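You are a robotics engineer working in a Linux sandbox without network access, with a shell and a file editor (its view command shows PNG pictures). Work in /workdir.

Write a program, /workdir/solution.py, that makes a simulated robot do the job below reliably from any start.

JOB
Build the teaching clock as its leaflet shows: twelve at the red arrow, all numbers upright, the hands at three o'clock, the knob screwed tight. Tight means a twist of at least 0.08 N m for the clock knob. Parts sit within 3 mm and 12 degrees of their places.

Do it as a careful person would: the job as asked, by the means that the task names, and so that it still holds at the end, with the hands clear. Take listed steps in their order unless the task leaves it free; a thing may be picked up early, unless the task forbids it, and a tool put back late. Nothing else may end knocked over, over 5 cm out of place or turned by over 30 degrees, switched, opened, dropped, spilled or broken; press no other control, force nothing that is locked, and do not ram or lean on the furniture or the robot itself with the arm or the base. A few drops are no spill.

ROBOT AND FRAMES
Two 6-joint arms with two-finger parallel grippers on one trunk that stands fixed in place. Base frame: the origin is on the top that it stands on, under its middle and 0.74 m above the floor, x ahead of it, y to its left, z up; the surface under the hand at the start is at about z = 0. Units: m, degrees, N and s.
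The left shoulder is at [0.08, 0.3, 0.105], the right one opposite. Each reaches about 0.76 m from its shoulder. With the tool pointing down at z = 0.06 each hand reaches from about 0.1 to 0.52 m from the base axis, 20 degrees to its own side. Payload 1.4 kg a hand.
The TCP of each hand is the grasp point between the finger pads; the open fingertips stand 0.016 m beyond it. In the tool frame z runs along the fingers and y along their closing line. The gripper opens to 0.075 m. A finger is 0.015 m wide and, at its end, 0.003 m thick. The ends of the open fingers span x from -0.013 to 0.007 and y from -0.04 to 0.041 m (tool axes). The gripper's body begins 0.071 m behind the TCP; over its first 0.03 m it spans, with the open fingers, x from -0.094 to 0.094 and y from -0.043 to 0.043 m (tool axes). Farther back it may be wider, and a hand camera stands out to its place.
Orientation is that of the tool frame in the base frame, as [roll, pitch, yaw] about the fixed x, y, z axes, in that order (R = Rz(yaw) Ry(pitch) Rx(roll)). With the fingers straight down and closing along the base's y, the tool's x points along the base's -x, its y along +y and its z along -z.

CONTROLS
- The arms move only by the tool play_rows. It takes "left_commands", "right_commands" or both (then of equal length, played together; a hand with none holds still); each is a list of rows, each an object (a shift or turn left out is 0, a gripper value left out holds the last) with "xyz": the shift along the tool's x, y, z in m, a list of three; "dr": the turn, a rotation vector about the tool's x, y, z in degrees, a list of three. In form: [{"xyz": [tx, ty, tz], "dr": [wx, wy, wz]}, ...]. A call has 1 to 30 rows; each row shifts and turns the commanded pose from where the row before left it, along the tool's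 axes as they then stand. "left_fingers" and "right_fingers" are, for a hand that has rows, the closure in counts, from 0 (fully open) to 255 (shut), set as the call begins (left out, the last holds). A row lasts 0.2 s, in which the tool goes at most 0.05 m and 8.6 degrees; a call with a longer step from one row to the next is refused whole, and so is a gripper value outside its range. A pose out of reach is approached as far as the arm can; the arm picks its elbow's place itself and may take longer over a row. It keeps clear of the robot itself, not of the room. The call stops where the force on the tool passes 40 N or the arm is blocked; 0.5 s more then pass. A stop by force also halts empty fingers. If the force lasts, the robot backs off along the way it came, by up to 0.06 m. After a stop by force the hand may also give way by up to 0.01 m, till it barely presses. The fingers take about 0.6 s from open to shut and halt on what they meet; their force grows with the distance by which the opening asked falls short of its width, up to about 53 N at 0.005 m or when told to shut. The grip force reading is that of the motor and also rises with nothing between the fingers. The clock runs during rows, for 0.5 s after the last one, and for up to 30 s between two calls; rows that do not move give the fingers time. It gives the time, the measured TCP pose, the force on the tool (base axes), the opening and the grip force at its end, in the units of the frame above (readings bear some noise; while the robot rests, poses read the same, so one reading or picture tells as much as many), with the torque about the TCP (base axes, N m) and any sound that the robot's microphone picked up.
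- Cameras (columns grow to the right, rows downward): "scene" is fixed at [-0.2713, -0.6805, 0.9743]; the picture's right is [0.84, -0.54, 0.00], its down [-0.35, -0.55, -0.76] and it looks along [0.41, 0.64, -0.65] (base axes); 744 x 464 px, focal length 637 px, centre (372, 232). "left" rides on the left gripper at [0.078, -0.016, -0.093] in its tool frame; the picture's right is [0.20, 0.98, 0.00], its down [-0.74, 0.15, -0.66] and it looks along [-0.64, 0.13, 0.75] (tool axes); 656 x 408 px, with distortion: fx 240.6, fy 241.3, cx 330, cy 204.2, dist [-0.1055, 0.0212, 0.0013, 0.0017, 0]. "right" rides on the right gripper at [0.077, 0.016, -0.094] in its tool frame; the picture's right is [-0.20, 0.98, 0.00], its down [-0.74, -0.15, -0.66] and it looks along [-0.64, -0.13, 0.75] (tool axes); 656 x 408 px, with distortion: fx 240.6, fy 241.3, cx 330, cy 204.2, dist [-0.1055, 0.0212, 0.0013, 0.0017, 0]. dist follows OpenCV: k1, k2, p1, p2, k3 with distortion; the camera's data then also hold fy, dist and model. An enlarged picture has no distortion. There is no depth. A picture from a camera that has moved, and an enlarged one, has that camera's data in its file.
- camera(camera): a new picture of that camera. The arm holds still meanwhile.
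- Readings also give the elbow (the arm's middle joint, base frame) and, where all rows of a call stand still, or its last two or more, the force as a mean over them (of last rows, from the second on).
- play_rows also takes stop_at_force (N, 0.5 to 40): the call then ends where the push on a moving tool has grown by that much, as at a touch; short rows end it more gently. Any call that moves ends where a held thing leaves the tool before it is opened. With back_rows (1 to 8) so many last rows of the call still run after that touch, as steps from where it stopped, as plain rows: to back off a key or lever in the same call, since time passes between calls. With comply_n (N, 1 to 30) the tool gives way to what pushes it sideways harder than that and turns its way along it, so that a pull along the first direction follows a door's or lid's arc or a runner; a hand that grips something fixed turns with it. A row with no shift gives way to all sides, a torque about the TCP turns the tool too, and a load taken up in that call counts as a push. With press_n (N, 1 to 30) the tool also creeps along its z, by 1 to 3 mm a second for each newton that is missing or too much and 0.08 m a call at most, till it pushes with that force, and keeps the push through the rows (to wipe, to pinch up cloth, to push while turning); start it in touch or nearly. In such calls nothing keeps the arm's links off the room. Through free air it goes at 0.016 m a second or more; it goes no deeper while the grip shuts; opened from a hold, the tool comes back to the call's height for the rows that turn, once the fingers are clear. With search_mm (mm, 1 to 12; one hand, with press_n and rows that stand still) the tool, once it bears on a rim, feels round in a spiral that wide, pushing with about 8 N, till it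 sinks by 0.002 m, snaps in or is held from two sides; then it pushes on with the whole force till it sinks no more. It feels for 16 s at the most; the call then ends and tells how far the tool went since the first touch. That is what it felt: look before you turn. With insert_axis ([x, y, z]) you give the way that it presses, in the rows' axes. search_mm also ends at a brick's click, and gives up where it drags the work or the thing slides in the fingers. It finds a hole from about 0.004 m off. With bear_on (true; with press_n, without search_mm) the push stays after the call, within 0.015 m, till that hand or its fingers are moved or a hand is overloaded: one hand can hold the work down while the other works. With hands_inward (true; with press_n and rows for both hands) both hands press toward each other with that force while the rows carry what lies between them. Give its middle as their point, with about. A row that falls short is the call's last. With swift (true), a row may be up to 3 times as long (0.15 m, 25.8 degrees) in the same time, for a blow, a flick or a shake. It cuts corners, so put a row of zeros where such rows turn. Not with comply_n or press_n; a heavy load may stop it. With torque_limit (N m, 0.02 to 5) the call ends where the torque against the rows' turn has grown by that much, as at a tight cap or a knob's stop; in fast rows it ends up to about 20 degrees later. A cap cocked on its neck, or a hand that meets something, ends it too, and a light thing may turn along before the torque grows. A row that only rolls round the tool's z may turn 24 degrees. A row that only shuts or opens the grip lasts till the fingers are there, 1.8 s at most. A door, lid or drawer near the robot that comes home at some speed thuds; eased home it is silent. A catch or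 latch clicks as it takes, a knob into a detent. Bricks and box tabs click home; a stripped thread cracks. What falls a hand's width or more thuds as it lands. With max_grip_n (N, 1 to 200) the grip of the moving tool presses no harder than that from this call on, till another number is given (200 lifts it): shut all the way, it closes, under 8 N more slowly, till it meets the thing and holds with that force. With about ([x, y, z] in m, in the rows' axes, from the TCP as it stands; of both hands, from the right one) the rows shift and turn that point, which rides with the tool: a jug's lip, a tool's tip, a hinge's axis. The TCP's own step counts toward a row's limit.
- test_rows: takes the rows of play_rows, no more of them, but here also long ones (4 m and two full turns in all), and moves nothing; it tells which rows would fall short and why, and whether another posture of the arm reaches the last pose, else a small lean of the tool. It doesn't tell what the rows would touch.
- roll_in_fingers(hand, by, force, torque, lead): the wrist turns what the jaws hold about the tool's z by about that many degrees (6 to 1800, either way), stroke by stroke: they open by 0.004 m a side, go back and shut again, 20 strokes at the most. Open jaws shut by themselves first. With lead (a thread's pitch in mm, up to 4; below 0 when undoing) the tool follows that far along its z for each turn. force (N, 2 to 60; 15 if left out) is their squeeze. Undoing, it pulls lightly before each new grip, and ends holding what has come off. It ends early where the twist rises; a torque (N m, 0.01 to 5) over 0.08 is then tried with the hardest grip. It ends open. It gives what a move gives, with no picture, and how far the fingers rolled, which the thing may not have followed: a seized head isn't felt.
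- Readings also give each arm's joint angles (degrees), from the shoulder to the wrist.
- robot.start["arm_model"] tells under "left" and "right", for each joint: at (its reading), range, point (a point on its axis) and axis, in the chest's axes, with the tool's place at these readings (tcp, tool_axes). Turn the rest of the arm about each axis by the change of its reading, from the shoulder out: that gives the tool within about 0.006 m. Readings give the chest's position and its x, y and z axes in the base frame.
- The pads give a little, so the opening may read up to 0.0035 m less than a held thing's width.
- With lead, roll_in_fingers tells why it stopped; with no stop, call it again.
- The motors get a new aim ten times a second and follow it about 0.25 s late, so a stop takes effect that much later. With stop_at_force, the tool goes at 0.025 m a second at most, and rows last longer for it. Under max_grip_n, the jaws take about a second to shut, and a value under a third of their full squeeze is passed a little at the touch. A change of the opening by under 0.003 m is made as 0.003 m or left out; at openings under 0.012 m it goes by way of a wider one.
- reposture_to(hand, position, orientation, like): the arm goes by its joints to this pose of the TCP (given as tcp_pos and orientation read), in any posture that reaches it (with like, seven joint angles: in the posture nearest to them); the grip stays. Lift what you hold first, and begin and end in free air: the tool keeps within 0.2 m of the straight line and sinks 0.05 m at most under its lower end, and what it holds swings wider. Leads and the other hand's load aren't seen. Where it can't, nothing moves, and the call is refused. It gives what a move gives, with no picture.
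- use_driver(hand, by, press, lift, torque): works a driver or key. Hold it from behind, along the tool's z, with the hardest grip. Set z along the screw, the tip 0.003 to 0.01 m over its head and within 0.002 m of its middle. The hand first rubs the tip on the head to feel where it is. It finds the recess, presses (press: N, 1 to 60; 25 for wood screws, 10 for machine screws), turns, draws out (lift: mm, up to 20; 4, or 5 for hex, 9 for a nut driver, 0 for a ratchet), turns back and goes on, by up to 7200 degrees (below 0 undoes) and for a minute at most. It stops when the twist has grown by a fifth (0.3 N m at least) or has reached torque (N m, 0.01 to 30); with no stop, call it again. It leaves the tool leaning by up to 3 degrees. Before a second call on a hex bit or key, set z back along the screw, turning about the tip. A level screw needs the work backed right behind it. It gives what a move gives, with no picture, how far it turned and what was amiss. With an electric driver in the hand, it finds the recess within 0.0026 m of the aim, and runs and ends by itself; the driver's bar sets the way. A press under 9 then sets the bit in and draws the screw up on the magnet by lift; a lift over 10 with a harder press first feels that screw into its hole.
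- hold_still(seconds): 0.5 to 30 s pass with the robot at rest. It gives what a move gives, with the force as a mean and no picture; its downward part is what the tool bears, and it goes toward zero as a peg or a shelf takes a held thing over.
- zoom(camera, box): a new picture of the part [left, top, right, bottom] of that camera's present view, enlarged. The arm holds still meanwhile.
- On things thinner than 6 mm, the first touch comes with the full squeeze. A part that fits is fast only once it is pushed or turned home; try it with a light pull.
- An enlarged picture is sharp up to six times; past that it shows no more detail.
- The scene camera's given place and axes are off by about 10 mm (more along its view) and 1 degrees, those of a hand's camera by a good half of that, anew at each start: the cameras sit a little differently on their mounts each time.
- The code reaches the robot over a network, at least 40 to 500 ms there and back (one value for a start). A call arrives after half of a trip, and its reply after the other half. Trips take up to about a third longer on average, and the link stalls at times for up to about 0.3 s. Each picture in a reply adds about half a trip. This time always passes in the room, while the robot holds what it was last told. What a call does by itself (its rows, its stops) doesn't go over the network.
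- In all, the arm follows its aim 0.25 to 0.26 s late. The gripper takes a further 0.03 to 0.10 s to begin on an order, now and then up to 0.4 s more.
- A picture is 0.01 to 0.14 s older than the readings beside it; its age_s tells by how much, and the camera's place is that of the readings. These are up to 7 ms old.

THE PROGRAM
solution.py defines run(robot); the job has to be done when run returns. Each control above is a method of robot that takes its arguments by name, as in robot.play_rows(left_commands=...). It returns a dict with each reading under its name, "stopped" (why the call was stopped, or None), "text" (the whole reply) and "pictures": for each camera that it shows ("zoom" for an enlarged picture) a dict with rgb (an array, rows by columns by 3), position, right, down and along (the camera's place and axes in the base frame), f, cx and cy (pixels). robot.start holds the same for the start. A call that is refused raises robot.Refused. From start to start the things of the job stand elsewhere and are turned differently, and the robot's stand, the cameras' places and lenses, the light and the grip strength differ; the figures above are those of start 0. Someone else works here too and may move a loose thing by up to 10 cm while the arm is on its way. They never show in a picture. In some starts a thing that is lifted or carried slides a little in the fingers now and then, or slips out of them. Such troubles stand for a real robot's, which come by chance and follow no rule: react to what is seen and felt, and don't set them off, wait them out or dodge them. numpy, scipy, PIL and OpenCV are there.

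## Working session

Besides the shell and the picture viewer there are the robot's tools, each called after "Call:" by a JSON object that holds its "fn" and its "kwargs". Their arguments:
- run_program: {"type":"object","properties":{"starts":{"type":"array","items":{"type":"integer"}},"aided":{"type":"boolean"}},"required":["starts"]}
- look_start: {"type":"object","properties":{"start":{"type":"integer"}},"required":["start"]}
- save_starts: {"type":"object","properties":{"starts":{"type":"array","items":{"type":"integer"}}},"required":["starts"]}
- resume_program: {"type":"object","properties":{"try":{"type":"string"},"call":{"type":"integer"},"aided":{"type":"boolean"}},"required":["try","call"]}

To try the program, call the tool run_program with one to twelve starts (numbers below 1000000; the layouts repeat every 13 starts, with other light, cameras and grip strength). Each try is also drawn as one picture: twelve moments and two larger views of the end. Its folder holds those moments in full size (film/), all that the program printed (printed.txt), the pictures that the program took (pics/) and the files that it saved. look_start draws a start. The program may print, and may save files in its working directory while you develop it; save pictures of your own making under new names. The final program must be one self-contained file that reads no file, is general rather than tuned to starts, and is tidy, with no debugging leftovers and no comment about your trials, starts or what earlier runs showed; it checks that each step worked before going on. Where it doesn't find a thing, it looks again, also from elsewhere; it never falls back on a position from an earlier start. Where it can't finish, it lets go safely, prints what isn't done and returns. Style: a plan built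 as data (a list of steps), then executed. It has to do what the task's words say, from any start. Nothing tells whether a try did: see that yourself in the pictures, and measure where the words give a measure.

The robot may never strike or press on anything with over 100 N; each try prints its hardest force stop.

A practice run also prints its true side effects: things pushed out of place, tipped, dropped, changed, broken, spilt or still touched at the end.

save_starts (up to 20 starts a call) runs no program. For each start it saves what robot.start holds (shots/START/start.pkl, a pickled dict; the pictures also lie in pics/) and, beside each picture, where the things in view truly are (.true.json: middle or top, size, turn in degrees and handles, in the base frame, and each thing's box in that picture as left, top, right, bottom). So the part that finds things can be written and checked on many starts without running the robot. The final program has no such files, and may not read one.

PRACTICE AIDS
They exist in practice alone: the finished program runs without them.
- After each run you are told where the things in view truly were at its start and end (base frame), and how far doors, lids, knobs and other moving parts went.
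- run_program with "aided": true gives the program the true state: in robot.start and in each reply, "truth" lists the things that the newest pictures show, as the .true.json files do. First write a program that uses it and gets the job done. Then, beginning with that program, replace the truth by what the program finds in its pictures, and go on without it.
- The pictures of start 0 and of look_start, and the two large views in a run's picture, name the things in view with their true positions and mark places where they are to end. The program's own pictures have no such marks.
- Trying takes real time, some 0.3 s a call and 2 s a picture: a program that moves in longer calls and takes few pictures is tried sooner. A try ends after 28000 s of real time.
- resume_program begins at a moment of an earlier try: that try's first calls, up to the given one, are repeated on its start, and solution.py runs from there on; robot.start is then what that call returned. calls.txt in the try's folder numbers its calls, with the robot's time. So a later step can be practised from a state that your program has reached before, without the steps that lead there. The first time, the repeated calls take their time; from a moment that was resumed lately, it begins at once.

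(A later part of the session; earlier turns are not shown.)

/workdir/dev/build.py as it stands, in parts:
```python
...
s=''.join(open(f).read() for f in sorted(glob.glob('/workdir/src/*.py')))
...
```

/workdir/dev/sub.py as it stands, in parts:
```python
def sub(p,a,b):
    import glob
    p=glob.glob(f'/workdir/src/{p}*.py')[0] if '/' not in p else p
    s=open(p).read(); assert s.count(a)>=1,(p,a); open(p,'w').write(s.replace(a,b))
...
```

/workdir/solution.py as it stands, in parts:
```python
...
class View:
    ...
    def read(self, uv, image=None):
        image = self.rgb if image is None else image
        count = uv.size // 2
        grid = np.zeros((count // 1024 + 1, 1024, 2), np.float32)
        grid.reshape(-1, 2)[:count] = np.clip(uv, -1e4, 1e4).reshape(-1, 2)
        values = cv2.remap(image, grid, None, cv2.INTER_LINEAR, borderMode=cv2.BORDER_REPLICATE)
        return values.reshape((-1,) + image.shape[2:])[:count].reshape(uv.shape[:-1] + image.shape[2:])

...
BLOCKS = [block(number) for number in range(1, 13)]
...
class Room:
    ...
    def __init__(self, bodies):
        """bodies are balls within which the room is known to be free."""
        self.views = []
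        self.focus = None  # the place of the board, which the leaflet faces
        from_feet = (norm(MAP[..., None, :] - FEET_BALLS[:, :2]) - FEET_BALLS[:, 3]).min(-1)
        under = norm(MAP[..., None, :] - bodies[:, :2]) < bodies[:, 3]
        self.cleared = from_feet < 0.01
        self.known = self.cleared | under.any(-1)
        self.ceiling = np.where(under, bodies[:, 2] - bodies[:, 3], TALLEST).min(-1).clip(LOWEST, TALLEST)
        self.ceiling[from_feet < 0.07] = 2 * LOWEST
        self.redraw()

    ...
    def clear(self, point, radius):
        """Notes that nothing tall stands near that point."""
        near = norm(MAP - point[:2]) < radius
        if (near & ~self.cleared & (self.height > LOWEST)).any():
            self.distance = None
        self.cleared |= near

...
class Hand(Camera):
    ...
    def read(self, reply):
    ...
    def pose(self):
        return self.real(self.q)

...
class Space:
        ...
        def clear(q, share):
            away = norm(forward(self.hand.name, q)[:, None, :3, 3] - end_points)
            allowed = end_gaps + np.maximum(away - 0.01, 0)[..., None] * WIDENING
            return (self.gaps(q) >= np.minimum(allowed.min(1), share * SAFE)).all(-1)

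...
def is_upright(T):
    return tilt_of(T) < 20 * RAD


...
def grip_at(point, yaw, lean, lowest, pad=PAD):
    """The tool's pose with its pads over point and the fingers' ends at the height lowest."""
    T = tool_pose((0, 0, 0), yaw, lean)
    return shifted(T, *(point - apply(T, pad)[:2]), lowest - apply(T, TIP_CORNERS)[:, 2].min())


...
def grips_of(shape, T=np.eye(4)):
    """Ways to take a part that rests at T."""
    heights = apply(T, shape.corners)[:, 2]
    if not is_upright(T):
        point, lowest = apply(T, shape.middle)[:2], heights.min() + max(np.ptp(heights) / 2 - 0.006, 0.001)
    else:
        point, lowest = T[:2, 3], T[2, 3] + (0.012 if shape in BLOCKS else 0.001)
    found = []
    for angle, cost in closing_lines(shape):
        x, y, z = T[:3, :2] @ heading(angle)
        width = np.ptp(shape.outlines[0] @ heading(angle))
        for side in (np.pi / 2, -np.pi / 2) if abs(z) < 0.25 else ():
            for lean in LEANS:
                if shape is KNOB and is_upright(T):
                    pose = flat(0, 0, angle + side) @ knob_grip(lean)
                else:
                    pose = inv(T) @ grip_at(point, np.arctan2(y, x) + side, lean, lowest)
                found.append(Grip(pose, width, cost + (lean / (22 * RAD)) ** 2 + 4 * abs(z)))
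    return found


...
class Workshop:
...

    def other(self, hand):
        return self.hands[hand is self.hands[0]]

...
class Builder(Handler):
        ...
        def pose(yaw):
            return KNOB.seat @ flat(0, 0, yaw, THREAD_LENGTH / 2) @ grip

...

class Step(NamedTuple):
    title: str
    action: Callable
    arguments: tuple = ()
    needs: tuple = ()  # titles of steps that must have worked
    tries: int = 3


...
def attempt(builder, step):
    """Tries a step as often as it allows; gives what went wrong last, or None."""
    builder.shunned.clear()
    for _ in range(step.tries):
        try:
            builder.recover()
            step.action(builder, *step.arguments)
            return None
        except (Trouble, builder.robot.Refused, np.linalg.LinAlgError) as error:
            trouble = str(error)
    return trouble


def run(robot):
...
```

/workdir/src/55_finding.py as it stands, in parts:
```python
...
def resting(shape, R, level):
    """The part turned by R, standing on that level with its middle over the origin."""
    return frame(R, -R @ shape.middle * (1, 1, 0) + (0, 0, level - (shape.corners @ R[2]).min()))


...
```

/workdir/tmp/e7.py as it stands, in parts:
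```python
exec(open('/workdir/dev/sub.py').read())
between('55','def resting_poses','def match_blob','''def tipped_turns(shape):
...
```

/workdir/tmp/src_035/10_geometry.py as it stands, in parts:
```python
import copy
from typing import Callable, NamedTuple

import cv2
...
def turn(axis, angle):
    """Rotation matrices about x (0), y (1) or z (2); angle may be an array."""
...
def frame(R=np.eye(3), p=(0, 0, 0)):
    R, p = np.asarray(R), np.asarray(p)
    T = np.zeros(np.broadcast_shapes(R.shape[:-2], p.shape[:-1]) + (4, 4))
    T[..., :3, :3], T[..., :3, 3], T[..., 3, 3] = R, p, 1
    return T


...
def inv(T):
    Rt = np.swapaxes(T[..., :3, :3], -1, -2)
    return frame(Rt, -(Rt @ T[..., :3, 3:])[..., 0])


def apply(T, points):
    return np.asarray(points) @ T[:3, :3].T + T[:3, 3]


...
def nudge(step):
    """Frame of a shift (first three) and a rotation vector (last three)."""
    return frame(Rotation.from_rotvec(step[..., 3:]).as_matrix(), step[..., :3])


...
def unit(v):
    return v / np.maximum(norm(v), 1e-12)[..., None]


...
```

```bash
cd /workdir && cat src/55_finding.py; cat dev/rec.py dev/build.py dev/drop.py tmp/cfg.py dev/sub.py
```

```text
# ---------------------------------------------------------------------------
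# Finding the board and the parts without knowing where they are
# ---------------------------------------------------------------------------

TABLE_GREY = 110
SURE = 1.65  # a part is taken as recognised from this merit on


def white_balance(views, table):
    """Gains that make a middle grey of the table, or of the commonest dull colour ahead of the robot."""
    colours, seen = map(np.array, zip(*[from_above(view, MAP, 0) for view in views]))
    colours = colours[seen & (table if (seen & table).sum() > 150 else norm(MAP - (0.25, 0)) < 0.36)]
    if len(colours) < 150:
        return np.ones(3)
    colours = colours[colours.sum(1) > 0.7 * np.median(colours.sum(1))]
    tints, middle, grey = tint(colours), np.zeros(2), TABLE_GREY * np.ones(3)
    for width in (0.2, 0.12, 0.08, 0.05, 0.03, 0.02):
        near = norm(tints - middle) < width
        if near.sum() < 40:
            break
        middle, grey = np.median(tints[near], 0), np.median(colours[near], 0)
    return TABLE_GREY / grey


def from_above(view, grid, z):
    """The picture laid out on a level grid, and where it is seen at all."""
    local = apply(inv(view.pose), lift(grid, z))
    uv = view.pixels(local)
    return view.read(uv), view.visible(uv) & (local[..., 2] > 0.03)


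def spot_board(view):
    """Likely poses of the board: a ring of wood round a pale dial, with a red arrow on it."""
    cell = 0.005
    grid = np.stack(np.meshgrid(np.arange(-0.1, 0.85, cell), np.arange(-0.7, 0.8, cell), indexing="ij"), -1)
    colours, seen = from_above(view, grid, BOARD_TOP)
    plain = is_plain(colours)
    pale = plain & (colours.mean(-1) > 1.15 * TABLE_GREY)
    radius = cell * norm(np.stack(np.mgrid[-30:31, -30:31], -1))
    score = 0
    for sign, inner, outer in ((~plain, 0.074, 0.119), (pale, 0.015, 0.062), (plain, 0.132, 0.15)):
        ring = np.float32((radius > inner) & (radius < outer))
        score = score + cv2.filter2D(np.float32(seen * (2.0 * sign - 1)), -1, ring / ring.sum())
    wood = cv2.filter2D(np.float32(seen & is_wood(colours)), -1, np.float32(abs(radius - 0.095) < 0.025))
    score[wood < 100] = 0
    if score.max() < 1.0:
        return []
    centre = grid.reshape(-1, 2)[score.argmax()]
    angles = np.arange(120) * 3 * RAD
    colours, seen = from_above(view, centre + heading(angles)[:, None] * np.linspace(0.043, 0.06, 8)[:, None], DIAL_TOP)
    red = ndimage.gaussian_filter1d((likeness(tint(colours), "red") * seen).mean(1), 2, mode="wrap")
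    return [flat(*centre, angles[red.argmax()] - np.pi / 2)] if red.max() > 0.1 else []


def paint_mask(view, colour):
    smooth = cv2.GaussianBlur(view.rgb, (0, 0), 0.7)
    if colour != "grey":
        return likeness(tint(smooth), colour) > 0.5
    size = int(0.07 * view.scale(view.ground(view.size / 2, 0)))
    light = smooth.sum(-1)
    small = cv2.resize(light, None, fx=9 / max(size, 9), fy=9 / max(size, 9), interpolation=cv2.INTER_AREA)
    around = cv2.resize(ndimage.median_filter(small, 9), tuple(view.size))
    return is_plain(smooth) & (light > 1.25 * around)


class Blob:
    """A patch of one paint that is about as large as a part."""

    def __init__(self, view, colour, mask, window):
        self.colour, self.mask, self.window = colour, mask, window
        self.corner = np.array([window[1].start, window[0].start])
        self.uv = np.stack([columns, rows], 1) + self.corner
        self.middle = view.ground(self.uv.mean(0), 0.012)
        self.scale = view.scale(self.middle)
        slant = -unit(self.middle - view.pose[:3, 3]) @ view.pose[:3, 2]
        self.area = len(rows) / self.scale ** 2 * abs(slant)
        self.length = np.ptp(self.uv, axis=0).max() / self.scale
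        rim = ndimage.binary_dilation(np.pad(mask, 2), iterations=2)
        self.shown = view.visible(np.argwhere(rim & ~np.pad(mask, 2))[:, ::-1] + self.corner - 2.0).mean()


def find_blobs(view, colours):
    blobs = []
    for colour in colours:
        labels, _ = ndimage.label(paint_mask(view, colour) & (view.hidden == 0))
        for index, window in enumerate(ndimage.find_objects(labels)):
            mask = labels[window] == index + 1
            if mask.sum() < 12:
                continue
            blob = Blob(view, colour, ndimage.binary_fill_holes(mask), window)
            least, most, longest = (2e-4, 9e-4, 0.045) if colour == "grey" else (2.5e-4, 3.5e-3, 0.12)
            if least < blob.area < most and blob.length < longest and norm(blob.middle) < 1.1 and blob.scale > 0:
                blobs.append(blob)
    return blobs


def tipped_turns(shape):
    """Ways a part can lie on the table other than upright; a clock hand looks the same upside down."""
    if shape in BLOCKS:
        normals = edge_normals(shape.outlines[0])
        turns, normals = [turn(1, np.pi)], normals[::1 if len(normals) < 8 else 4 if shape.is_round else 12]
    else:
        (hub, _), (side, shoulder) = shape.outlines[0][0], shape.outlines[1][1]
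        turns, normals = [], [(shoulder, hub - side)]
    return turns + [turn(1, np.pi / 2) @ turn(2, -np.arctan2(y, x)) for x, y in normals]


def leaning_turns(shape):
    """Ways a part can lean on something."""
    tilts = (25, 48, 70, 112, 135, 157) if shape in BLOCKS else (15, 32, 55)
    return [turn(1, tilt * RAD) @ turn(2, spin * RAD) for tilt in tilts for spin in range(0, 360, 30 if tilt < 90 else 60)]


def resting(shape, R, level):
    """The part turned by R, standing on that level with its middle over the origin."""
    return frame(R, -R @ shape.middle * (1, 1, 0) + (0, 0, level - (shape.corners @ R[2]).min()))


def match_blob(view, blob, shape, rest):
    """Scores and poses of the shape, resting in that way, turned to cover the blob."""
    size = 72
    zoom = size / (2.3 * shape.radius * blob.scale + 0.6 * blob.length * blob.scale)
    centre = blob.uv.mean(0)
    grid = centre + (np.stack(np.mgrid[:size, :size][::-1], -1) - size / 2) / zoom
    body = view.read(grid - blob.corner + 1, np.pad(np.float32(blob.mask), 1))
    if shape in BLOCKS and body.max() > 0.5:
        cv2.fillConvexPoly(body, cv2.convexHull(np.int32(np.argwhere(body > 0.5)[:, ::-1])), 1)
    light = view.read(grid, cv2.GaussianBlur(brightness(view.rgb), (0, 0), max(0.4 / zoom, 0.3)))
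    core = cv2.erode(np.uint8(body > 0.5), np.ones((5, 5), np.uint8)) > 0
    plain = 1 - shape.paint(view.read(grid))
    ink = core * np.clip(plain * np.sign(shape.ink * (light - np.median(light[body > 0.5]))), 0, 1)
    ink = cv2.GaussianBlur(np.float32(ink), (0, 0), 1.0)
    shown = view.visible(grid)

    def drawn(T):
        def cells(points):
            return np.int32(16 * ((view.project(apply(T, points)) - centre) * zoom + size / 2))

        solid_part, marks = np.zeros((2, size, size), np.uint8)
        for piece in shape.pieces:
            cv2.fillConvexPoly(solid_part, cv2.convexHull(cells(piece)), 1, shift=4)
        if shape.numeral and apply(inv(T), view.pose[:3, 3])[2] > shape.height + 0.03:
            cv2.fillPoly(marks, [cells(lift(stroke, shape.height)) for stroke in shape.numeral], 1, shift=4)
        return solid_part * shown, marks * shown

    height = apply(rest, shape.middle)[2]
    found = []
    for yaw in np.arange(0, 360, 8) * RAD:
        at = view.ground(centre, height)
        T = flat(*at[:2], yaw) @ rest
        for _ in range(1 if blob.shown > 0.95 else 3):
            moments = cv2.moments(drawn(T)[0])
            off = (np.array([moments["m10"], moments["m01"]]) / max(moments["m00"], 1) - size / 2) / zoom
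            T = shifted(T, *(view.ground(centre - off, height) - at))
        solid_part, marks = drawn(T)
        score = np.minimum(solid_part, body).sum() / np.maximum(solid_part, body).sum()
        if marks.any():
            marks = cv2.GaussianBlur(np.float32(marks), (0, 0), 1.0)
            score += 0.5 * cv2.matchTemplate(ink, marks[3:-3, 3:-3], cv2.TM_CCORR_NORMED).max() - 0.4
        else:
            score -= min(6 * ink.sum() / body.sum(), 0.4) * (shape in BLOCKS)
        found.append((score, T))
    return found


def on_table(view, T, slack):
    """A prior for a part that lies on the table near T, given in the base frame; slack loosens its height and tilt."""
    tolerance = np.array([0.02, 0.02, 0.004 * np.sqrt(slack), 0.7 * RAD * slack, 0.7 * RAD * slack, 0.5])

    def prior(seen):
        now = view.pose @ seen
        return np.concatenate([now[:3, 3] - T[:3, 3], rotvec(now[:3, :3] @ T[:3, :3].T)]) / tolerance
    return prior


def track(view, shape, T, reach, slack=1):
    """Fits a part that is expected on the table at T."""
    reaches = [r for r in (0.012, 0.008, 0.004, 0.002, 0.001, 0.0007) if r <= reach]
    return fit_pose(view, shape.model, inv(view.pose) @ T, reaches, on_table(view, T, slack), 12)


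def best_turn(view, shape, fit):
    """Of the turns in which a block's outline looks the same, the one that its number agrees with."""
    T = view.pose @ fit.pose
    turned = [track(view, shape, T @ flat(0, 0, 2 * np.pi * k / shape.symmetry), 0.002) for k in range(1, shape.symmetry)]
    return max([fit] + [other for other in turned if other], key=lambda found: found.support)


def upper_part(shape, level):
    """The model of a part that shows only above that level."""
    def model(eye, reach):
        every = shape.model(eye, reach)
        for edges in every:
            keep = edges.points[:, 2] >= level
            edges.points, edges.outward, edges.along = edges.points[keep], edges.outward[keep], edges.along[keep]
        return every
    return model


def edge_scores(view, model, T, shifts):
    """How well the model's edges lie on edges of the picture, at T moved by each of the shifts."""
    every = model(inv(T)[:3, 3], 0.001)
    points, along = (np.vstack([getattr(edges, name)[::2] for edges in every]) for name in ("points", "along"))
    weight = np.concatenate([np.full(len(edges.points[::2]), edges.weight) for edges in every])
    local = apply(T, points)
    x, y = unit(view.pixels(local + 1e-4 * along @ T[:3, :3].T) - view.pixels(local)).T
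    slopes = view.read(view.pixels(local + shifts[:, None]), view.slopes(0.0004 * view.f / T[2, 3]))
    across = slopes[..., 0] * (y * y - x * x) - slopes[..., 1] * 2 * x * y
    return np.tanh(np.sqrt(np.maximum(across, 0)) / 0.7) @ weight


def track_held(view, shape, tool, held, sunk=0.0, fresh=False):
    """Fits a part between the pads of the tool: it may have slid along them or swung about their line."""
    pads = frame(held[:3, :3] @ turn(2, np.arctan2(-held[1, 0], held[1, 1])))
    model = upper_part(shape, sunk)
    spins = shape is not KNOB and (shape.is_round or shape not in BLOCKS)

    def fitted(start, shift, swing, spin):
        tolerance = np.array([shift, min(shift, 0.001), shift, 0.7 * RAD, swing * RAD, spin * RAD])

        def prior(T):
            return step_of(inv(pads) @ inv(tool) @ T @ inv(start) @ pads) / tolerance
        return fit_pose(view, model, tool @ start, [0.002, 0.001, 0.0007][shift < 0.001:], prior, 12)

    kept = fitted(held, 0.002, 1, 5) if fresh else fitted(held, 0.0002, 0.2, 0.3)
    if kept and kept.support > (0.85 if shape in POINTERS else 0.75):
        return kept
    steps = np.stack(np.meshgrid(np.arange(-10, 11), 0, np.arange(-10, 17)), -1).reshape(-1, 3) * 1e-3
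    angles = np.arange(-30, 31, 3) * RAD
    starts = [frame(turn(1, angle)) @ held for angle in angles]
    if spins:
        starts += [held @ flat(0, 0, angle) for angle in angles]
    scores = np.array([edge_scores(view, model, tool @ start, steps @ tool[:3, :3].T) for start in starts])
    scores *= 1 - 0.25 * (np.resize(abs(angles), len(starts))[:, None] / (30 * RAD) + norm(steps) / 0.03)
    start, step = np.unravel_index(scores.argmax(), scores.shape)
    slid = fitted(shifted(starts[start], *steps[step]), 0.002, 3, 3)
    if slid and slid.support > max(0.6, kept.support + (0.07 if shape in POINTERS else 0.15) if kept else 0):
        return slid
    return kept if kept and kept.support > 0.5 else None


def fit_likeliest(view, model, starts, shift, degrees, count=1):
    """The best of the fits from those few of the starts that lie best on the picture's edges."""
    scores = [edge_scores(view, model, start, np.zeros((1, 3)))[0] for start in starts]
    fits = [fit_pose(view, model, starts[k], [0.002, 0.001, 0.0007], near_pose(starts[k], shift, np.multiply(degrees, RAD)), 12)
            for k in np.argsort(scores)[-count:]]
    return max(filter(None, fits), key=lambda fit: fit.support, default=None)


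def track_in_pocket(view, shape, seat):
    """Fits a block that sits in its pocket, or has caught on the rim."""
    depth = BOARD_TOP - POCKET_FLOOR
    model = upper_part(shape, depth)
    spins = np.arange(-36, 37, 6) * RAD if shape.is_round else [0.0]
    home = fit_likeliest(view, model, [seat @ flat(0, 0, spin) for spin in spins], 0.002, (2, 2, 10))
    mouth = seat @ flat(0, 0, yaw_of(inv(seat) @ home.pose) if home and shape.is_round else 0, depth)
    tilts = [nudge(np.array([0, 0, rise, *degrees * RAD * axis, 0])) for axis in heading(np.arange(12) * 30 * RAD)
             for degrees, rise in ((8, 0.002), (16, 0.004), (24, 0.005), (12, 0.006), (2, 0.008))]
    caught = fit_likeliest(view, model, [mouth @ tilt @ flat(0, 0, 0, -depth) for tilt in tilts], 0.002, (6, 6, 10), 2)
    best = caught if caught and caught.support > (home.support + 0.075 if home else 0) else home
    return best if best and best.support > 0.65 and best.count > 40 else None


def track_on_post(view, shape, seat):
    """Fits the knob or a clock hand that sits on the post."""
    if shape is KNOB:
        starts = [seat @ flat(0, 0, 0, dz) for dz in np.arange(0, 0.011, 0.001)]
        fit = fit_likeliest(view, shape.model, starts, (0.0001, 0.0001, 0.004), 0.5)
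    else:
        starts = [seat @ frame(turn(2, spin) @ turn(0, droop)) for spin in np.arange(-40, 41, 2) * RAD
                  for droop in (0, -4 * RAD, -8 * RAD)]
        fit = fit_likeliest(view, shape.model, starts, 0.001, (3, 1, 5))
    return fit if fit and fit.support > (0.4 if shape is KNOB else 0.5) else None


def recognise(view, blob, shapes, level=0.0, fallen=()):
    """How surely the blob is which of the shapes, with its fit; None if none agrees. The fallen ones may lean."""
    if blob.colour == "grey":
        fit = track(view, KNOB, flat(*view.ground(blob.uv.mean(0), level + KNOB.height)[:2], 0, level), 0.004)
        return (fit.support + 1, KNOB, fit) if fit and fit.support > 0.6 and KNOB in shapes else None
    doubt = 1.15 - blob.shown
    stages = [(shapes, lambda shape: [np.eye(3)], 1, 0.0), (shapes, tipped_turns, 1, doubt),
              ([shape for shape in shapes if shape in fallen], leaning_turns, 15, doubt + 0.1)]
    best = None
    for kinds, turns, slack, penalty in stages:
        guesses = []
        for shape in kinds:
            for R in turns(shape):
                found = match_blob(view, blob, shape, resting(shape, R, level))
                scores = np.array([score for score, _ in found])
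                peaks = np.flatnonzero(scores >= ndimage.maximum_filter1d(scores, 5, mode="wrap"))
                guesses += [(scores[k], shape, found[k][1]) for k in peaks]
        for score, shape, T in sorted(guesses, key=lambda guess: -guess[0])[:3 + slack]:
            fit = track(view, shape, T, 0.004, slack)
            if fit and score > 0.5 and fit.support > 0.6 and (not best or fit.support + score - penalty > best[0]):
                best = fit.support + score - penalty, shape, fit
        if best and best[0] > SURE - penalty:
            break
    return best
# ---- development recorder (not part of the final program)
import pickle, time, traceback, functools
np.set_printoptions(suppress=True, linewidth=220, precision=1)
NAMES={f'number {w} block':BLOCKS[i] for i,w in enumerate('one two three four five six seven eight nine ten eleven twelve'.split())}
NAMES.update({'hour hand':HOUR_HAND,'minute hand':MINUTE_HAND,'clock knob':KNOB,'clock board':'board'})
MM=np.array([1000,1000,1000,1/RAD,1/RAD,1/RAD])
class Recorder:
    def __init__(s,robot):
        s.robot=robot; s.start=robot.start; s.Refused=robot.Refused; s.log=[]; s.truth={}; s.note(robot.start); s.n=0; s.text=[]; s.cases=[]; s.zooms=0
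    def note(s,r):
        for t in r.get('truth') or []: s.truth[NAMES.get(t['name'],t['name'])]=t
    def true_pose(s,k):
        t=s.truth[k]; T=flat(*t['centre'][:2],t['yaw']*RAD)
        return T if k=='board' else T@flat(*-k.middle[:2])
    def __getattr__(s,name):
        f=getattr(s.robot,name)
        def call(**k):
            r=f(**k); s.note(r); s.n+=1; s.zooms+=name=='zoom'
            d=dict(r); d['pictures']={c:{a:(cv2.imencode('.jpg',b,[1,98,cv2.IMWRITE_JPEG_SAMPLING_FACTOR,cv2.IMWRITE_JPEG_SAMPLING_FACTOR_444])[1] if 0 else b.shape) if a=='rgb' else b for a,b in p.items()} for c,p in (r.get('pictures') or {}).items()}
            s.log.append((name,k,d))
            if r.get('stopped'): say('STOPPED',r['stopped'])
            elif name!='zoom' and len(r.get('text',''))>0:
                extra=[l for l in r['text'].split('\n') if l.strip() and not l.startswith(('left_','right_','clock','chest','truth')) and 'joints allow' not in l and 'every row' not in l]
                if extra: say('TEXT',' / '.join(extra)[:300])
            return r
        return call
    def save(s):
        pickle.dump((s.start,s.log),open('log.pkl','wb')); pickle.dump(s.cases,open('cases.pkl','wb')); open('trace.txt','w').write('\n'.join(s.text)+'\n')
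REC=None
def say(*a):
    l=f'[{REC.n}] '+' '.join(str(round(float(x),2)) if isinstance(x,(float,np.floating)) else str(x) for x in a); REC.text.append(l)
    if type(REC.robot).__name__=='Dry': print(l)
def spy(cls,name,show):
    f=getattr(cls,name)
    @functools.wraps(f)
    def g(*a,**k):
        r=f(*a,**k)
        try: m=show(r,*a,**k)
        except Exception as e: m=('spy failed',repr(e))
        if m is not None: say(name,*m)
        return r
    setattr(cls,name,g)
def terr(s,T):
    t=REC.truth.get(s)
    if not t: return 'no truth'
    return 'err',(apply(T,s.middle)-t['centre'])*1000,'yaw',round(wrap(yaw_of(T)-t['yaw']*RAD)/RAD),'tilt',round(tilt_of(T)/RAD),t.get('tilt')
spy(Surveyor,'see_board',lambda r,w,v,*a:(v.camera.name,None) if not r else (v.camera.name,'sup',r.support,r.count,'surprise',w.calibration.surprise,'board',w.calibration.errors('board')*[1000,1000,1/RAD]))
spy(Surveyor,'see_load',lambda r,w,v,h,*a,**k:(None,) if not r else ('sup',r.support,'held',step_of(h.load[1]@frame(turn(1,np.pi)))*MM,'open',h.opening*1000))
spy(Surveyor,'see_part',lambda r,w,v,s,*a:None if r else (s.name,'LOST'))
spy(Surveyor,'note',lambda r,w,s,T:(s.name,*terr(s,T)))
spy(Surveyor,'identify',lambda r,w,v,*a,**k:(v.camera.name,'missing',[s.name for s in SHAPES if s not in w.loose and s not in w.seated],'strangers',[(c,np.round(p[:2]*100).tolist()) for c,p in w.strangers]) if k.get('enlarge',True) else None)
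spy(Surveyor,'learn_fingers',lambda r,w,h:(h.name,r,step_of(h.mount@h.grip)*MM) if not h.calibrated else None)
spy(Surveyor,'see_seated',lambda r,w,v,s,b:(s.name,None if r is None else step_of(r)*MM))
spy(Workshop,'look',lambda r,w,c:(c.name,))
spy(Builder,'sight_seat',lambda r,w,h,*a:(None,) if r is None else (step_of(inv(h.load[0].seat)@r)*MM,'F',h.force))
spy(Builder,'plan_strokes',lambda r,w:(r[0].name,180-tilt_of(r[1])/RAD,r[2]/RAD,r[3]/RAD))
spy(Builder,'orbit',lambda r,w,h,s,a,*x,**k:(a/RAD,k,h.reply[h.name+'_wrist_torque']))
spy(Hand,'glide',lambda r,h,P,*a,**k:(h.name,'miss',(h.pose[:3,3]-P[-1][:3,3])*1000,rotvec(h.pose[:3,:3]@P[-1][:3,:3].T)/RAD,'F',h.force))
spy(Hand,'follow',lambda r,h,c,*a,**k:(h.name,len(c),'q',np.round(h.q/RAD),'miss',(h.pose[:3,3]-h.real(c[-1])[:3,3])*1000))

def keep(kind,v,**k):
    REC.cases.append(dict(kind=kind,n=REC.n,zoom=v.zoom,pose=v.pose,hidden=cv2.imencode('.png',v.hidden)[1],balance=v.camera.balance,camera=v.camera.name,**k))
def before(cls,name,do):
    f=getattr(cls,name)
    def g(*a,**k):
        do(*a,**k); return f(*a,**k)
    setattr(cls,name,g)
spy(Camera,'snap',lambda r,*a:setattr(r,'zoom',REC.zooms-1))
before(Surveyor,'see_load',lambda w,v,h,sunk=0,fresh=False:keep('load',v,fresh=fresh,shape=h.load[0].name,tool=h.grip,held=h.load[1],sunk=sunk))
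before(Surveyor,'see_part',lambda w,v,s:keep('part',v,shape=s.name,T=w.loose[s]))
before(Surveyor,'see_board',lambda w,v,*a:keep('board',v,T=w.board,seated=[s.name for s in w.seated]))
before(Surveyor,'see_seated',lambda w,v,s,b:keep('seated',v,shape=s.name,board=b and b.pose,seated=[s.name for s in w.seated]))
before(Room,'take',lambda w,v:keep('look',v))
before(Handler,'pick',lambda w,h,s,g:say('PICK',s.name,h.name,'width',g.width*1000,'cost',g.cost))
before(Handler,'put_down',lambda w,h,*a:say('PUT DOWN',h.load[0].name))
before(Handler,'push',lambda w,h,s,k:say('PUSH',s.name,h.name,h.load and h.load[0].name,k.cost,k.direction*100,k.aside,np.round(h.solve(k.pose)/RAD)))
spy(Handler,'push',lambda r,w,h,s,k:(s.name,REC.truth.get(s,{}).get('centre'),REC.truth.get(s,{}).get('tilt')))
_recognise=recognise
def recognise(view,blob,shapes,level=0.0,fallen=()):
    r=_recognise(view,blob,shapes,level,fallen)
    keep('recognise',view,colour=blob.colour,middle=blob.middle,level=level,result=r and (r[0],r[1].name,r[2].pose),truth={getattr(k,'name',k):t for k,t in REC.truth.items()})
    say('recognise',blob.colour,blob.middle[:2]*100,r and (r[1].name,round(float(r[0]),2),round(float(r[2].support),2)))
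    return r
_Trouble=Trouble
class Trouble(_Trouble):
    def __init__(s,t): super().__init__(t); say('TROUBLE',t); REC.troubles.append(f'{REC.n}:{t[:60]}')
_attempt=attempt
def attempt(b,step):
    global BUILDER; BUILDER=b
    if not(step.action.__name__=='seat' and step.arguments[0] in b.seated): say('STEP',step.title,'clock',max(h.reply['clock'] for h in b.hands),'cpu',time.process_time())
    if STOP_AT and STOP_AT in step.title: raise StopIteration
    return _attempt(b,step)
STOP_AT=None
_run=run
def run(robot):
    global REC
    REC=Recorder(robot); REC.troubles=[]
    try: _run(REC)
    except StopIteration: finish(BUILDER)
    except Exception:
        say(traceback.format_exc()); print(REC.text[-1][-900:])
    r=BUILDER.room; pickle.dump(dict(height=r.height,indoors=r.indoors,cleared=r.cleared,table=r.table),open('room.pkl','wb'))
    REC.save(); print(REC.n,'calls',REC.zooms,'pics',round(time.process_time()),'cpu;',REC.troubles)
def finish(b):
    bad=[(s.name,)+terr(s,T) for s,T in b.loose.items() if s in REC.truth and (norm(apply(T,s.middle)-REC.truth[s]['centre'])>0.012 or (s is not KNOB and abs(wrap(yaw_of(T)-REC.truth[s]['yaw']*RAD))>0.2))]
    print('missing',[s.name for s in SHAPES if s not in b.loose],'bad',bad,'strangers',[(c,np.round(p[:2]*100).tolist()) for c,p in b.strangers])
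import glob,sys
s=''.join(open(f).read() for f in sorted(glob.glob('/workdir/src/*.py')))
for f in sys.argv[1:]: s+='\n\n'+open(f).read()
compile(s,'solution.py','exec'); open('/workdir/solution.py','w').write(s); print(len(s.splitlines()),'lines')
# ---- development only: lets go of parts in mid carry
_getattr=Recorder.__getattr__
DROP=dict(left=None,done=set(),rng=np.random.default_rng(int(time.time())))
def _arm(w,h,s,g):
    if s.name in DROPS and s.name not in DROP['done']: DROP['left']=int(DROP['rng'].integers(*DROP_ROWS))
    else: DROP['left']=None
before(Handler,'pick',_arm)
def _dropping(s,name):
    call=_getattr(s,name)
    if name!='play_rows': return call
    def play(**k):
        side='left' if 'left_commands' in k else 'right'; rows=k[side+'_commands']
        hand=[h for h in BUILDER.hands if h.name==side][0]
        if not hand.load or DROP['left'] is None or 'stop_at_force' in k or side+'_fingers' in k: return call(**k)
        if DROP['left']>=len(rows): DROP['left']-=len(rows); return call(**k)
        still=[{'xyz':[0,0,0],'dr':[0,0,0]}]; n=DROP['left']; DROP['left']=None; DROP['done'].add(hand.load[0].name)
        if n: call(**{side+'_commands':rows[:n]})
        call(**{side+'_commands':rows[n:n+1]+still*2,side+'_fingers':int(255*(1-(hand.opening+0.01)/0.075))})
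        r=dict(call(**{side+'_commands':still*4,side+'_fingers':255})); r['stopped']='dropped'
        say('DROPPED',hand.load[0].name,np.array(r[side+'_tcp_pos'])*1000)
        hand.read(r); hand.aim=hand.reading
        return r
    return play
Recorder.__getattr__=_dropping
DROPS={f'block {k}' for k in (1,2,3,5,6,8,9,10)}; DROP_ROWS=(2,16)
def sub(p,a,b):
    import glob
    p=glob.glob(f'/workdir/src/{p}*.py')[0] if '/' not in p else p
    s=open(p).read(); assert s.count(a)>=1,(p,a); open(p,'w').write(s.replace(a,b))
def between(p,a,b,new):
    import glob
    p=glob.glob(f'/workdir/src/{p}*.py')[0] if '/' not in p else p
    s=open(p).read(); i=s.index(a); j=s.index(b,i+1) if b else len(s); open(p,'w').write(s[:i]+new+s[j:])
```

```bash
cd /workdir && cat src/30_vision.py src/40_calibration.py; free -m; nproc; df -h /workdir | tail -1; du -sh runs
```

```text
# ---------------------------------------------------------------------------
# Pictures, colours and edges
# ---------------------------------------------------------------------------

TINTS = {
    "grey": (0.0, 0.0), "wood": (0.168, 0.101), "red": (0.40, 0.012), "orange": (0.333, 0.122),
    "yellow": (0.23, 0.244), "green": (-0.152, 0.217), "blue": (-0.216, -0.2),
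    "purple": (0.006, -0.204),
}


def tint(rgb):
    """Colour without its brightness, as a point in the hue plane."""
    r, g, b = np.moveaxis(rgb, -1, 0)
    return np.stack([r - (g + b) / 2, 0.866 * (g - b)], -1) / (r + g + b + 6)[..., None]


def likeness(tints, colour):
    """From 0 to 1: how much the tints look like that paint, in light or in shade."""
    aim = np.array(TINTS[colour])
    size = norm(aim)
    along = tints @ aim / size ** 2
    hue = abs(np.arctan2(tints[..., 1] * aim[0] - tints[..., 0] * aim[1], tints @ aim)) / RAD
    if colour == "wood":
        return np.clip((along - 0.35) / 0.3, 0, 1) * np.clip((12 - hue) / 4, 0, 1)
    least, spread = {"orange": (0.52, 11), "yellow": (0.45, 11), "red": (0.35, 13)}.get(colour, (0.3, 28))
    return np.clip((along - least) / 0.25, 0, 1) * np.clip((spread - hue) / (0.4 * spread), 0, 1)


class View:
    """An undistorted picture, with the camera's pose as well as it is known."""

    def __init__(self, picture, balance=(1, 1, 1)):
        self.rgb = picture["rgb"].astype(np.float32) * np.float32(balance)
        self.f = picture["f"]
        self.centre = np.array([picture["cx"], picture["cy"]]) - 0.5
        self.size = np.array(self.rgb.shape[1::-1])
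        axes = np.array([picture["right"], picture["down"], picture["along"]]).T
        self.given = frame(Rotation.from_matrix(axes).as_matrix(), picture["position"])
        self.pose = self.given
        self.hidden = np.zeros(self.rgb.shape[:2], np.uint8)
        self.slope_maps = {}

    def pixels(self, local):
        return self.centre + self.f * local[..., :2] / np.maximum(local[..., 2:], 1e-3)

    def project(self, points):
        return self.pixels(apply(inv(self.pose), points))

    def rays(self, uv):
        return lift((np.asarray(uv) - self.centre) / self.f, 1.0) @ self.pose[:3, :3].T

    def ground(self, uv, z):
        """Where the rays through these pixels meet the level z."""
        rays, eye = self.rays(uv), self.pose[:3, 3]
        return eye + rays * ((z - eye[2]) / np.minimum(rays[..., 2], -1e-3))[..., None]

    def inside(self, uv, border=0):
        return ((uv >= border) & (uv <= self.size - 1 - border)).all(-1)

    def visible(self, uv):
        return self.inside(uv) & (self.read(uv, self.hidden) == 0)

    def read(self, uv, image=None):
        image = self.rgb if image is None else image
        count = uv.size // 2
        grid = np.zeros((count // 1024 + 1, 1024, 2), np.float32)
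        grid.reshape(-1, 2)[:count] = np.clip(uv, -1e4, 1e4).reshape(-1, 2)
        values = cv2.remap(image, grid, None, cv2.INTER_LINEAR, borderMode=cv2.BORDER_REPLICATE)
        return values.reshape((-1,) + image.shape[2:])[:count].reshape(uv.shape[:-1] + image.shape[2:])

    def hide(self, points):
        """Marks the picture as covered by the convex body with these corners."""
        local = apply(inv(self.pose), points)
        if local[:, 2].min() > 0.005:
            hull = cv2.convexHull(np.round(self.pixels(local)).astype(np.int32))
            cv2.fillConvexPoly(self.hidden, hull, 255)

    def hide_balls(self, spheres):
        local = apply(inv(self.pose), spheres[:, :3])
        ring = heading(np.arange(12) * np.pi / 6)
        for centre, radius in zip(local, spheres[:, 3]):
            if centre[2] > radius + 0.005:
                sideways = np.linalg.svd(centre[None])[2][1:]
                outline = self.pixels(centre + 1.05 * radius * ring @ sideways)
                cv2.fillConvexPoly(self.hidden, np.round(outline).astype(np.int32), 255)

    def slopes(self, blur):
        """How strongly, and which way round, the colours change at each pixel."""
        key = round(blur)
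        if key not in self.slope_maps:
            smooth = cv2.GaussianBlur(any_change(self.rgb), (0, 0), max(key, 1))
            down, right = np.gradient(smooth * 2.5 * max(key, 1), axis=(0, 1))
            change = np.stack([(right ** 2 - down ** 2).sum(2), 2 * (right * down).sum(2)], -1)
            self.slope_maps[key] = np.float32(change * (self.hidden == 0)[..., None])
        return self.slope_maps[key]

    def scale(self, point):
        """Pixels a metre at that point."""
        return self.f / apply(inv(self.pose), point)[..., 2]


class Edges:
    """Points on a thing's edges, in its own frame, all of one look.

    contrast maps colours to a value that is high inside, or to channels that may change either
    way; accept judges the colours found inside and outside; a line is a dark stroke; bulge is
    the radius of a rounded edge, and blur how vague its place is.
    """

    def __init__(self, points, outward, along, contrast, accept=None, weight=1.0, line=False, bulge=0.0, blur=1e-4):
        self.points, self.outward, self.along = points, outward, along
        self.contrast, self.accept = contrast, accept
        self.weight, self.line, self.bulge, self.blur = weight, line, bulge, blur


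def level_edges(points, normals, z, *look, **more):
    outward = lift(normals, 0.0)
    return Edges(lift(points, z), outward, np.cross((0, 0, 1), outward), *look, **more)


def find_edges(view, T, edges, reach):
    """Looks across each edge for where it truly lies; T is the thing in the camera's frame."""
    local = apply(T, edges.points)
    uv = view.pixels(local)
    along = unit(view.pixels(local + 1e-4 * edges.along @ T[:3, :3].T) - uv)
    across = along[:, ::-1] * (1, -1)
    outward = view.pixels(local + 1e-4 * edges.outward @ T[:3, :3].T) - uv
    across *= np.where((across * outward).sum(1) < 0, -1, 1)[:, None]
    scale = view.f / np.maximum(local[:, 2], 0.01)
    swell = edges.bulge * scale
    seen = (local[:, 2] > 0.02) & view.inside(uv, 5) & view.visible(uv + across * swell[:, None])
    if not seen.any():
        return None
    uv, along, across, scale, swell = uv[seen], along[seen], across[seen], scale[seen], swell[seen]
    pitch = np.maximum(np.maximum(reach * scale / 14, 0.00012 * scale), 0.7)
    half = int(np.clip(np.ceil((reach * scale / pitch).max()), 2, 14))
    steps = np.arange(-half - 5, half + 6)
    line = uv[:, None] + across[:, None] * (swell[:, None] + pitch[:, None] * steps)[..., None]
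    colours = sum(view.read(line + along[:, None] * (k * pitch)[:, None, None]) for k in (-1.2, 0, 1.2)) / 3
    value = edges.contrast(colours)
    kernel = [1, 1, 0, -1, -2, -1, 0, 1, 1] if edges.line else [1, 1, 0.7, 0, -0.7, -1, -1]
    response = ndimage.correlate1d(value, np.array(kernel) / 2.7, axis=1)[:, 5:-5]
    if response.ndim == 3:
        response = np.log1p(norm(response))
    best = np.argmax(response * (1 - 0.4 * (steps[5:-5] / half) ** 2), 1)
    rows = np.arange(len(uv))
    window = best[:, None] + np.arange(11)
    near = colours[rows[:, None], window]
    inner, outer = near[:, :2].mean(1), near[:, -2:].mean(1)
    if edges.line:
        depth = np.maximum((inner + outer).sum(1)[:, None] / 2 - near[:, 1:-1].sum(2), 0) ** 2
        fine = depth @ np.arange(-4, 5) / (depth.sum(1) + 1e-6)
    else:
        step = inner - outer
        share = ((near[:, 2:-2] - outer[:, None]) * step[:, None]).sum(2) / ((step ** 2).sum(1)[:, None] + 1e-6)
        fine = np.clip(share, -0.3, 1.3).sum(1) - 3.5
    offset = pitch * (steps[5 + best] + fine)
    good = (response[rows, best] > 0.3) & (abs(fine) < 2) & view.visible(line[rows[:, None], window]).all(1)
    if edges.accept:
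        good &= edges.accept(inner, outer)
    return {"points": edges.points[seen], "across": across, "scale": scale, "good": good,
            "at": (uv * across).sum(1) + offset, "weight": np.full(len(uv), edges.weight),
            "noise": np.maximum(0.4, edges.blur * scale)}


class Fit:
    """A thing's pose in the camera's frame, with its information matrix and its support."""

    def __init__(self, pose, information, support, count, scatter):
        self.pose, self.information = pose, information
        self.support, self.count, self.scatter = support, count, scatter


def fit_pose(view, model, T, reaches, prior=None, worth=40):
    """Pulls the model's edges onto those in the picture.

    T is the thing in the camera's frame; prior(T) gives further residuals, in units of
    their own uncertainty; all edge points together count as worth independent ones.
    """
    probes = nudge(np.eye(6) * 1e-5)
    for reach in reaches:
        found = [find_edges(view, T, e, reach) for e in model(inv(T)[:3, 3], reach) if len(e.points)]
        found = [f for f in found if f]
        if not found:
            return None
        data = {key: np.concatenate([f[key] for f in found]) for key in found[0]}
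        expected = data["weight"].sum()
        if data["good"].sum() < 12:
            return None
        data = {key: values[data["good"]] for key, values in data.items()}
        noise = data["noise"]
        limit = np.maximum(0.8 * reach * data["scale"], 3 * noise)
        trust = data["weight"] * min(1.0, worth / data["weight"].sum()) / np.maximum(noise, limit / 8) ** 2

        def misses(pose):
            return (view.pixels(apply(pose, data["points"])) * data["across"]).sum(1) - data["at"]

        for attempt in range(5):
            miss = misses(T)
            J = np.stack([misses(T @ p) - miss for p in probes], 1) / 1e-5
            cut = np.maximum(limit * (1.6 - 0.25 * attempt), 3 * noise)
            w = trust * np.maximum(1 - (miss / cut) ** 2, 0) ** 2
            information = J.T @ (w[:, None] * J)
            H, g = information + np.diag([1e2] * 3 + [1.0] * 3), J.T @ (w * miss)
            if prior:
                extra = prior(T)
                K = np.stack([prior(T @ p) - extra for p in probes], 1) / 1e-5
                H, g = H + K.T @ K, g + K.T @ extra
            T = T @ nudge(-np.linalg.solve(H, g))
    miss = misses(T)
    close = abs(miss) < 3 * noise
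    scatter = np.sqrt(np.mean((miss[close] / data["scale"][close]) ** 2)) if close.any() else 1.0
    return Fit(T, information, data["weight"][close].sum() / expected, int(close.sum()), scatter)


def near_pose(expected, shift, angle):
    """A prior that holds a pose near the expected one (tolerances along its own axes)."""
    back = inv(expected)
    tolerance = np.concatenate([np.broadcast_to(shift, 3), np.broadcast_to(angle, 3)])
    return lambda T: step_of(back @ T) / tolerance


def brightness(colours):
    """Log brightness, scaled so that a clear step is about 1."""
    return np.log(colours.sum(-1) + 20) / 0.35


def any_change(colours):
    return np.log(colours + 15) / 0.25


def is_plain(colours):
    return norm(tint(colours)) < 0.08


def is_wood(colours):
    return likeness(tint(colours), "wood") > 0.5


# ---------------------------------------------------------------------------
# The board in a picture
# ---------------------------------------------------------------------------

def woodness(colours):
    return np.clip(tint(colours) @ TINTS["wood"] / norm(TINTS["wood"]) ** 2, 0, 1.2)


def board_model(empty):
    """Edges of the board, with the pockets of the numbers in empty."""
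    def paper(inner, outer):
        return is_plain(inner) & is_plain(outer)

    def ticks(radius, directions):
        return level_edges(radius * directions, directions[:, ::-1] * (1, -1), DIAL_TOP,
                           lambda c: 2 * brightness(c), paper, line=True, weight=2.0)

    around = heading(np.arange(180) * 2 * RAD)
    minutes = heading(np.arange(60) * 6 * RAD)
    hours = np.delete(minutes[::5], 3, 0)
    dial = level_edges(DIAL_RADIUS * around, around, DIAL_TOP, lambda c: -woodness(c),
                       lambda a, b: is_plain(a) & is_wood(b) & (a.sum(1) > b.sum(1)))
    arrow = level_edges(*samples(ARROW, 0.002, 0.002), DIAL_TOP, lambda c: likeness(tint(c), "red"),
                        lambda a, b: is_plain(b))
    fixed = [dial, arrow, ticks(0.0595, hours), ticks(0.061, hours)]
    walls, facing = np.zeros((0, 2)), np.zeros((0, 2))
    for number in empty:
        points, normals = samples(grown(OUTLINES[BLOCK_SHAPES[number - 1]], POCKET_PLAY), 0.004, 0.002)
        walls, facing = np.vstack([walls, points + pocket_centre(number)]), np.vstack([facing, normals])

    def model(eye, reach):
        away = ((eye[:2] - BOARD_RADIUS * around) * around).sum(1) < 0
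        rim = level_edges(BOARD_RADIUS * around, around, np.where(away, BOARD_TOP - BOARD_BEVEL, BOARD_BEVEL),
                          woodness, lambda a, b: is_wood(a) & is_plain(b), weight=0.4)
        shown = ((walls - eye[:2]) * facing).sum(1) > 0.2 * eye[2]
        pockets = level_edges(walls[shown], facing[shown], BOARD_TOP - BOARD_BEVEL, lambda c: -2 * brightness(c),
                              lambda a, b: is_wood(a) & is_wood(b), weight=0.6)
        return fixed + [rim, pockets] + ([ticks(0.0642, minutes)] if reach < 0.0025 else [])
    return model


# ---------------------------------------------------------------------------
# Where the hands and the scene camera truly are, learnt from views of the board
# ---------------------------------------------------------------------------

ARM_DOUBT = np.concatenate([
    [2 * RAD] * 6, [1.5 * RAD] * 3,  # joint offsets; sag of three joints under their load
    [0.008] * 3, [0.7 * RAD] * 3,  # the foot
    [0.002] * 3, [0.7 * RAD] * 3,  # the tool on its flange
])
SCENE_DOUBT = np.array([0.012, 0.012, 0.025] + [1.2 * RAD] * 3)
POSE_NOISE = np.array([0.0007] * 3 + [0.2 * RAD] * 3)


def bent(q, errors):
    """True joint angles at readings q."""
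    upper, fore, hand = np.moveaxis(np.cumsum(q[..., 1:4], -1), -1, 0)
    wrist = 0.17 * np.sin(hand)
    elbow = wrist + 0.49 * np.sin(fore) - 0.14 * np.cos(fore)
    shoulder = elbow + 0.82 * np.sin(upper)
    true = q + errors[:6]
    true[..., 1:4] += np.stack([shoulder, elbow, wrist], -1) * errors[6:9]
    return true


def foot_error(side, errors):
    foot = frame(p=mount_of(side) * (1, 1, 0))
    return foot @ nudge(errors[9:15]) @ inv(foot)


def true_tool(side, q, errors):
    return foot_error(side, errors) @ forward(side, bent(q, errors)) @ nudge(errors[15:])


def readings_for(side, T, errors):
    """The joint readings at which the tool is truly at T."""
    true = inverse(side, inv(foot_error(side, errors)) @ T @ inv(nudge(errors[15:])))
    q = true - errors[:6]
    for _ in range(3):
        q = q + true - bent(q, errors)
    return q


class Calibration:
    """A Kalman filter over the errors of both arms and of the scene camera, and the board's place."""

    SLOTS = {"left": slice(0, 21), "right": slice(21, 42), "scene": slice(42, 48), "board": slice(48, 51)}

    def __init__(self):
        self.mean = np.zeros(51)
        self.spread = np.diag(np.concatenate([ARM_DOUBT, ARM_DOUBT, SCENE_DOUBT, [1, 1, 1]]) ** 2)

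    def errors(self, name, state=None):
        return (self.mean if state is None else state)[self.SLOTS[name]]

    @property
    def board(self):
        return flat(*self.errors("board"))

    def knows_scene(self):
        return np.diag(self.spread)[self.SLOTS["scene"]][3:].max() < (0.5 * RAD) ** 2

    def loosen_board(self, shift, angle):
        slot = self.SLOTS["board"]
        self.spread[slot, slot] += np.diag([shift, shift, angle]) ** 2

    def restart_board(self, T):
        self.mean[self.SLOTS["board"]] = T[0, 3], T[1, 3], yaw_of(T)
        self.loosen_board(0.3, 1.0)

    def update(self, pose_at, fit, anchor):
        """Takes in a fit of the board; tells whether it was believable.

        pose_at(state) is the pose of the frame that stands at anchor in the camera's frame.
        """
        def miss(state, seen=fit.pose):
            return step_of(inv(pose_at(state)) @ flat(*self.errors("board", state)) @ inv(seen) @ anchor)

        blur = np.stack([miss(self.mean, fit.pose @ p) - miss(self.mean) for p in nudge(np.eye(6) * 1e-6)], 1) / 1e-6
        noise = blur @ np.linalg.inv(fit.information + np.eye(6)) @ blur.T + np.diag(POSE_NOISE ** 2)
        state = self.mean
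        for _ in range(2):
            here = miss(state)
            H = np.stack([miss(state + d) - here for d in np.eye(51) * 1e-6], 1) / 1e-6
            news = here + H @ (self.mean - state)
            weight = np.linalg.inv(H @ self.spread @ H.T + noise)
            gain = self.spread @ H.T @ weight
            state = self.mean - gain @ news
        self.surprise = news @ weight @ news
        self.news = here
        if self.surprise > 60:
            return False
        self.mean, self.spread = state, self.spread - gain @ H @ self.spread
        self.spread = (self.spread + self.spread.T) / 2
        return True

    def take(self, pose_at, fit, anchor):
        """As update, allowing that the board may have been moved meanwhile."""
        if self.update(pose_at, fit, anchor):
            return True
        before = self.mean.copy(), self.spread.copy()
        self.restart_board(pose_at(self.mean) @ inv(anchor) @ fit.pose)
        if self.update(pose_at, fit, anchor):
            return True
        self.mean, self.spread = before
        return False
               total        used        free      shared  buff/cache   available
Mem:            3984         349        3499          13         368        3634
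Swap:              0           0           0
2
/dev/vda        252G  5.6G   76G   7% /
4.0G	runs
```

```bash
cd /workdir && cat src/10_geometry.py | head -80 && cat > tmp/e.py <<'EOF'
exec(open('/workdir/dev/sub.py').read())
sub('50','        self.views = []\n','        self.views = deque(maxlen=40)\n')
sub('80','''    def other(self, hand):''','''    @property
    def clock(self):
        return max(hand.reply["clock"] for hand in self.hands)

    def other(self, hand):''')
sub('90','''    builder.shunned.clear()
    for _ in range(step.tries):
''','''    builder.shunned.clear()
    deadline = builder.clock + PATIENCE
    for _ in range(step.tries):
''')
sub('90','''            trouble = str(error)
''','''            trouble = str(error)
        if builder.clock > deadline:
            break
''')
sub('90','class Step(NamedTuple):','PATIENCE = 500  # seconds after which a step is not begun anew\n\n\nclass Step(NamedTuple):')
sub('70','''        for side in (np.pi / 2, -np.pi / 2) if abs(z) < 0.25 else ():
''','''        if abs(z) > 0.55:
            continue
        roll = frame(p=middle) @ nudge(np.arcsin(z) * unit(np.array([0, 0, 0, y, -x, 0]))) @ frame(p=-middle)
        for side in (np.pi / 2, -np.pi / 2):
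''')
sub('70','pose = inv(T) @ grip_at(point, np.arctan2(y, x) + side, lean, lowest)','pose = inv(T) @ roll @ grip_at(point, np.arctan2(y, x) + side, lean, lowest)')
sub('70','''    heights = apply(T, shape.corners)[:, 2]
    if not is_upright(T):
        point, lowest = apply(T, shape.middle)[:2], heights''','''    middle, heights = apply(T, shape.middle), apply(T, shape.corners)[:, 2]
    if not is_upright(T):
        point, lowest = middle[:2], heights''')
sub('10','import copy\n','import copy\nfrom collections import deque\n')
EOF
python tmp/e.py && python dev/build.py dev/rec.py && python -c "
import solution as s, numpy as np
T=s.resting(s.BLOCKS[2], s.turn(0,25*s.RAD),0)
g=s.grips_of(s.BLOCKS[2],T); print(len(g), [np.round(x.pose[:3,1],2) for x in g[::24]])
"
```

```text
import copy
from typing import Callable, NamedTuple

import cv2
import numpy as np
from scipy import ndimage
from scipy.sparse.csgraph import dijkstra
from scipy.spatial.transform import Rotation

# ---------------------------------------------------------------------------
# Frames
# ---------------------------------------------------------------------------

RAD = np.pi / 180


def turn(axis, angle):
    """Rotation matrices about x (0), y (1) or z (2); angle may be an array."""
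    c, s = np.cos(angle), np.sin(angle)
    i, j = (axis + 1) % 3, (axis + 2) % 3
    R = np.zeros(np.shape(angle) + (3, 3))
    R[..., axis, axis] = 1
    R[..., i, i] = R[..., j, j] = c
    R[..., i, j], R[..., j, i] = -s, s
    return R


def frame(R=np.eye(3), p=(0, 0, 0)):
    R, p = np.asarray(R), np.asarray(p)
    T = np.zeros(np.broadcast_shapes(R.shape[:-2], p.shape[:-1]) + (4, 4))
    T[..., :3, :3], T[..., :3, 3], T[..., 3, 3] = R, p, 1
    return T


def flat(x, y, yaw=0.0, z=0.0):
    return frame(turn(2, yaw), (x, y, z))


def inv(T):
    Rt = np.swapaxes(T[..., :3, :3], -1, -2)
    return frame(Rt, -(Rt @ T[..., :3, 3:])[..., 0])


def apply(T, points):
    return np.asarray(points) @ T[:3, :3].T + T[:3, 3]


def rotvec(R):
    return Rotation.from_matrix(R).as_rotvec()


def nudge(step):
    """Frame of a shift (first three) and a rotation vector (last three)."""
    return frame(Rotation.from_rotvec(step[..., 3:]).as_matrix(), step[..., :3])


def step_of(T):
    return np.concatenate([T[..., :3, 3], rotvec(T[..., :3, :3])], -1)


def shifted(T, dx=0.0, dy=0.0, dz=0.0):
    return frame(T[:3, :3], T[:3, 3] + (dx, dy, dz))


def yaw_of(T):
    return np.arctan2(T[1, 0] - T[0, 1], T[0, 0] + T[1, 1])


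def tilt_of(T):
    return np.arccos(np.clip(T[2, 2], -1, 1))


def wrap(angle):
    return (angle + np.pi) % (2 * np.pi) - np.pi


def heading(angle):
    return np.stack([np.cos(angle), np.sin(angle)], -1)


2989 lines
48 [array([-0., -1.,  0.]), array([1., 0., 0.])]
```

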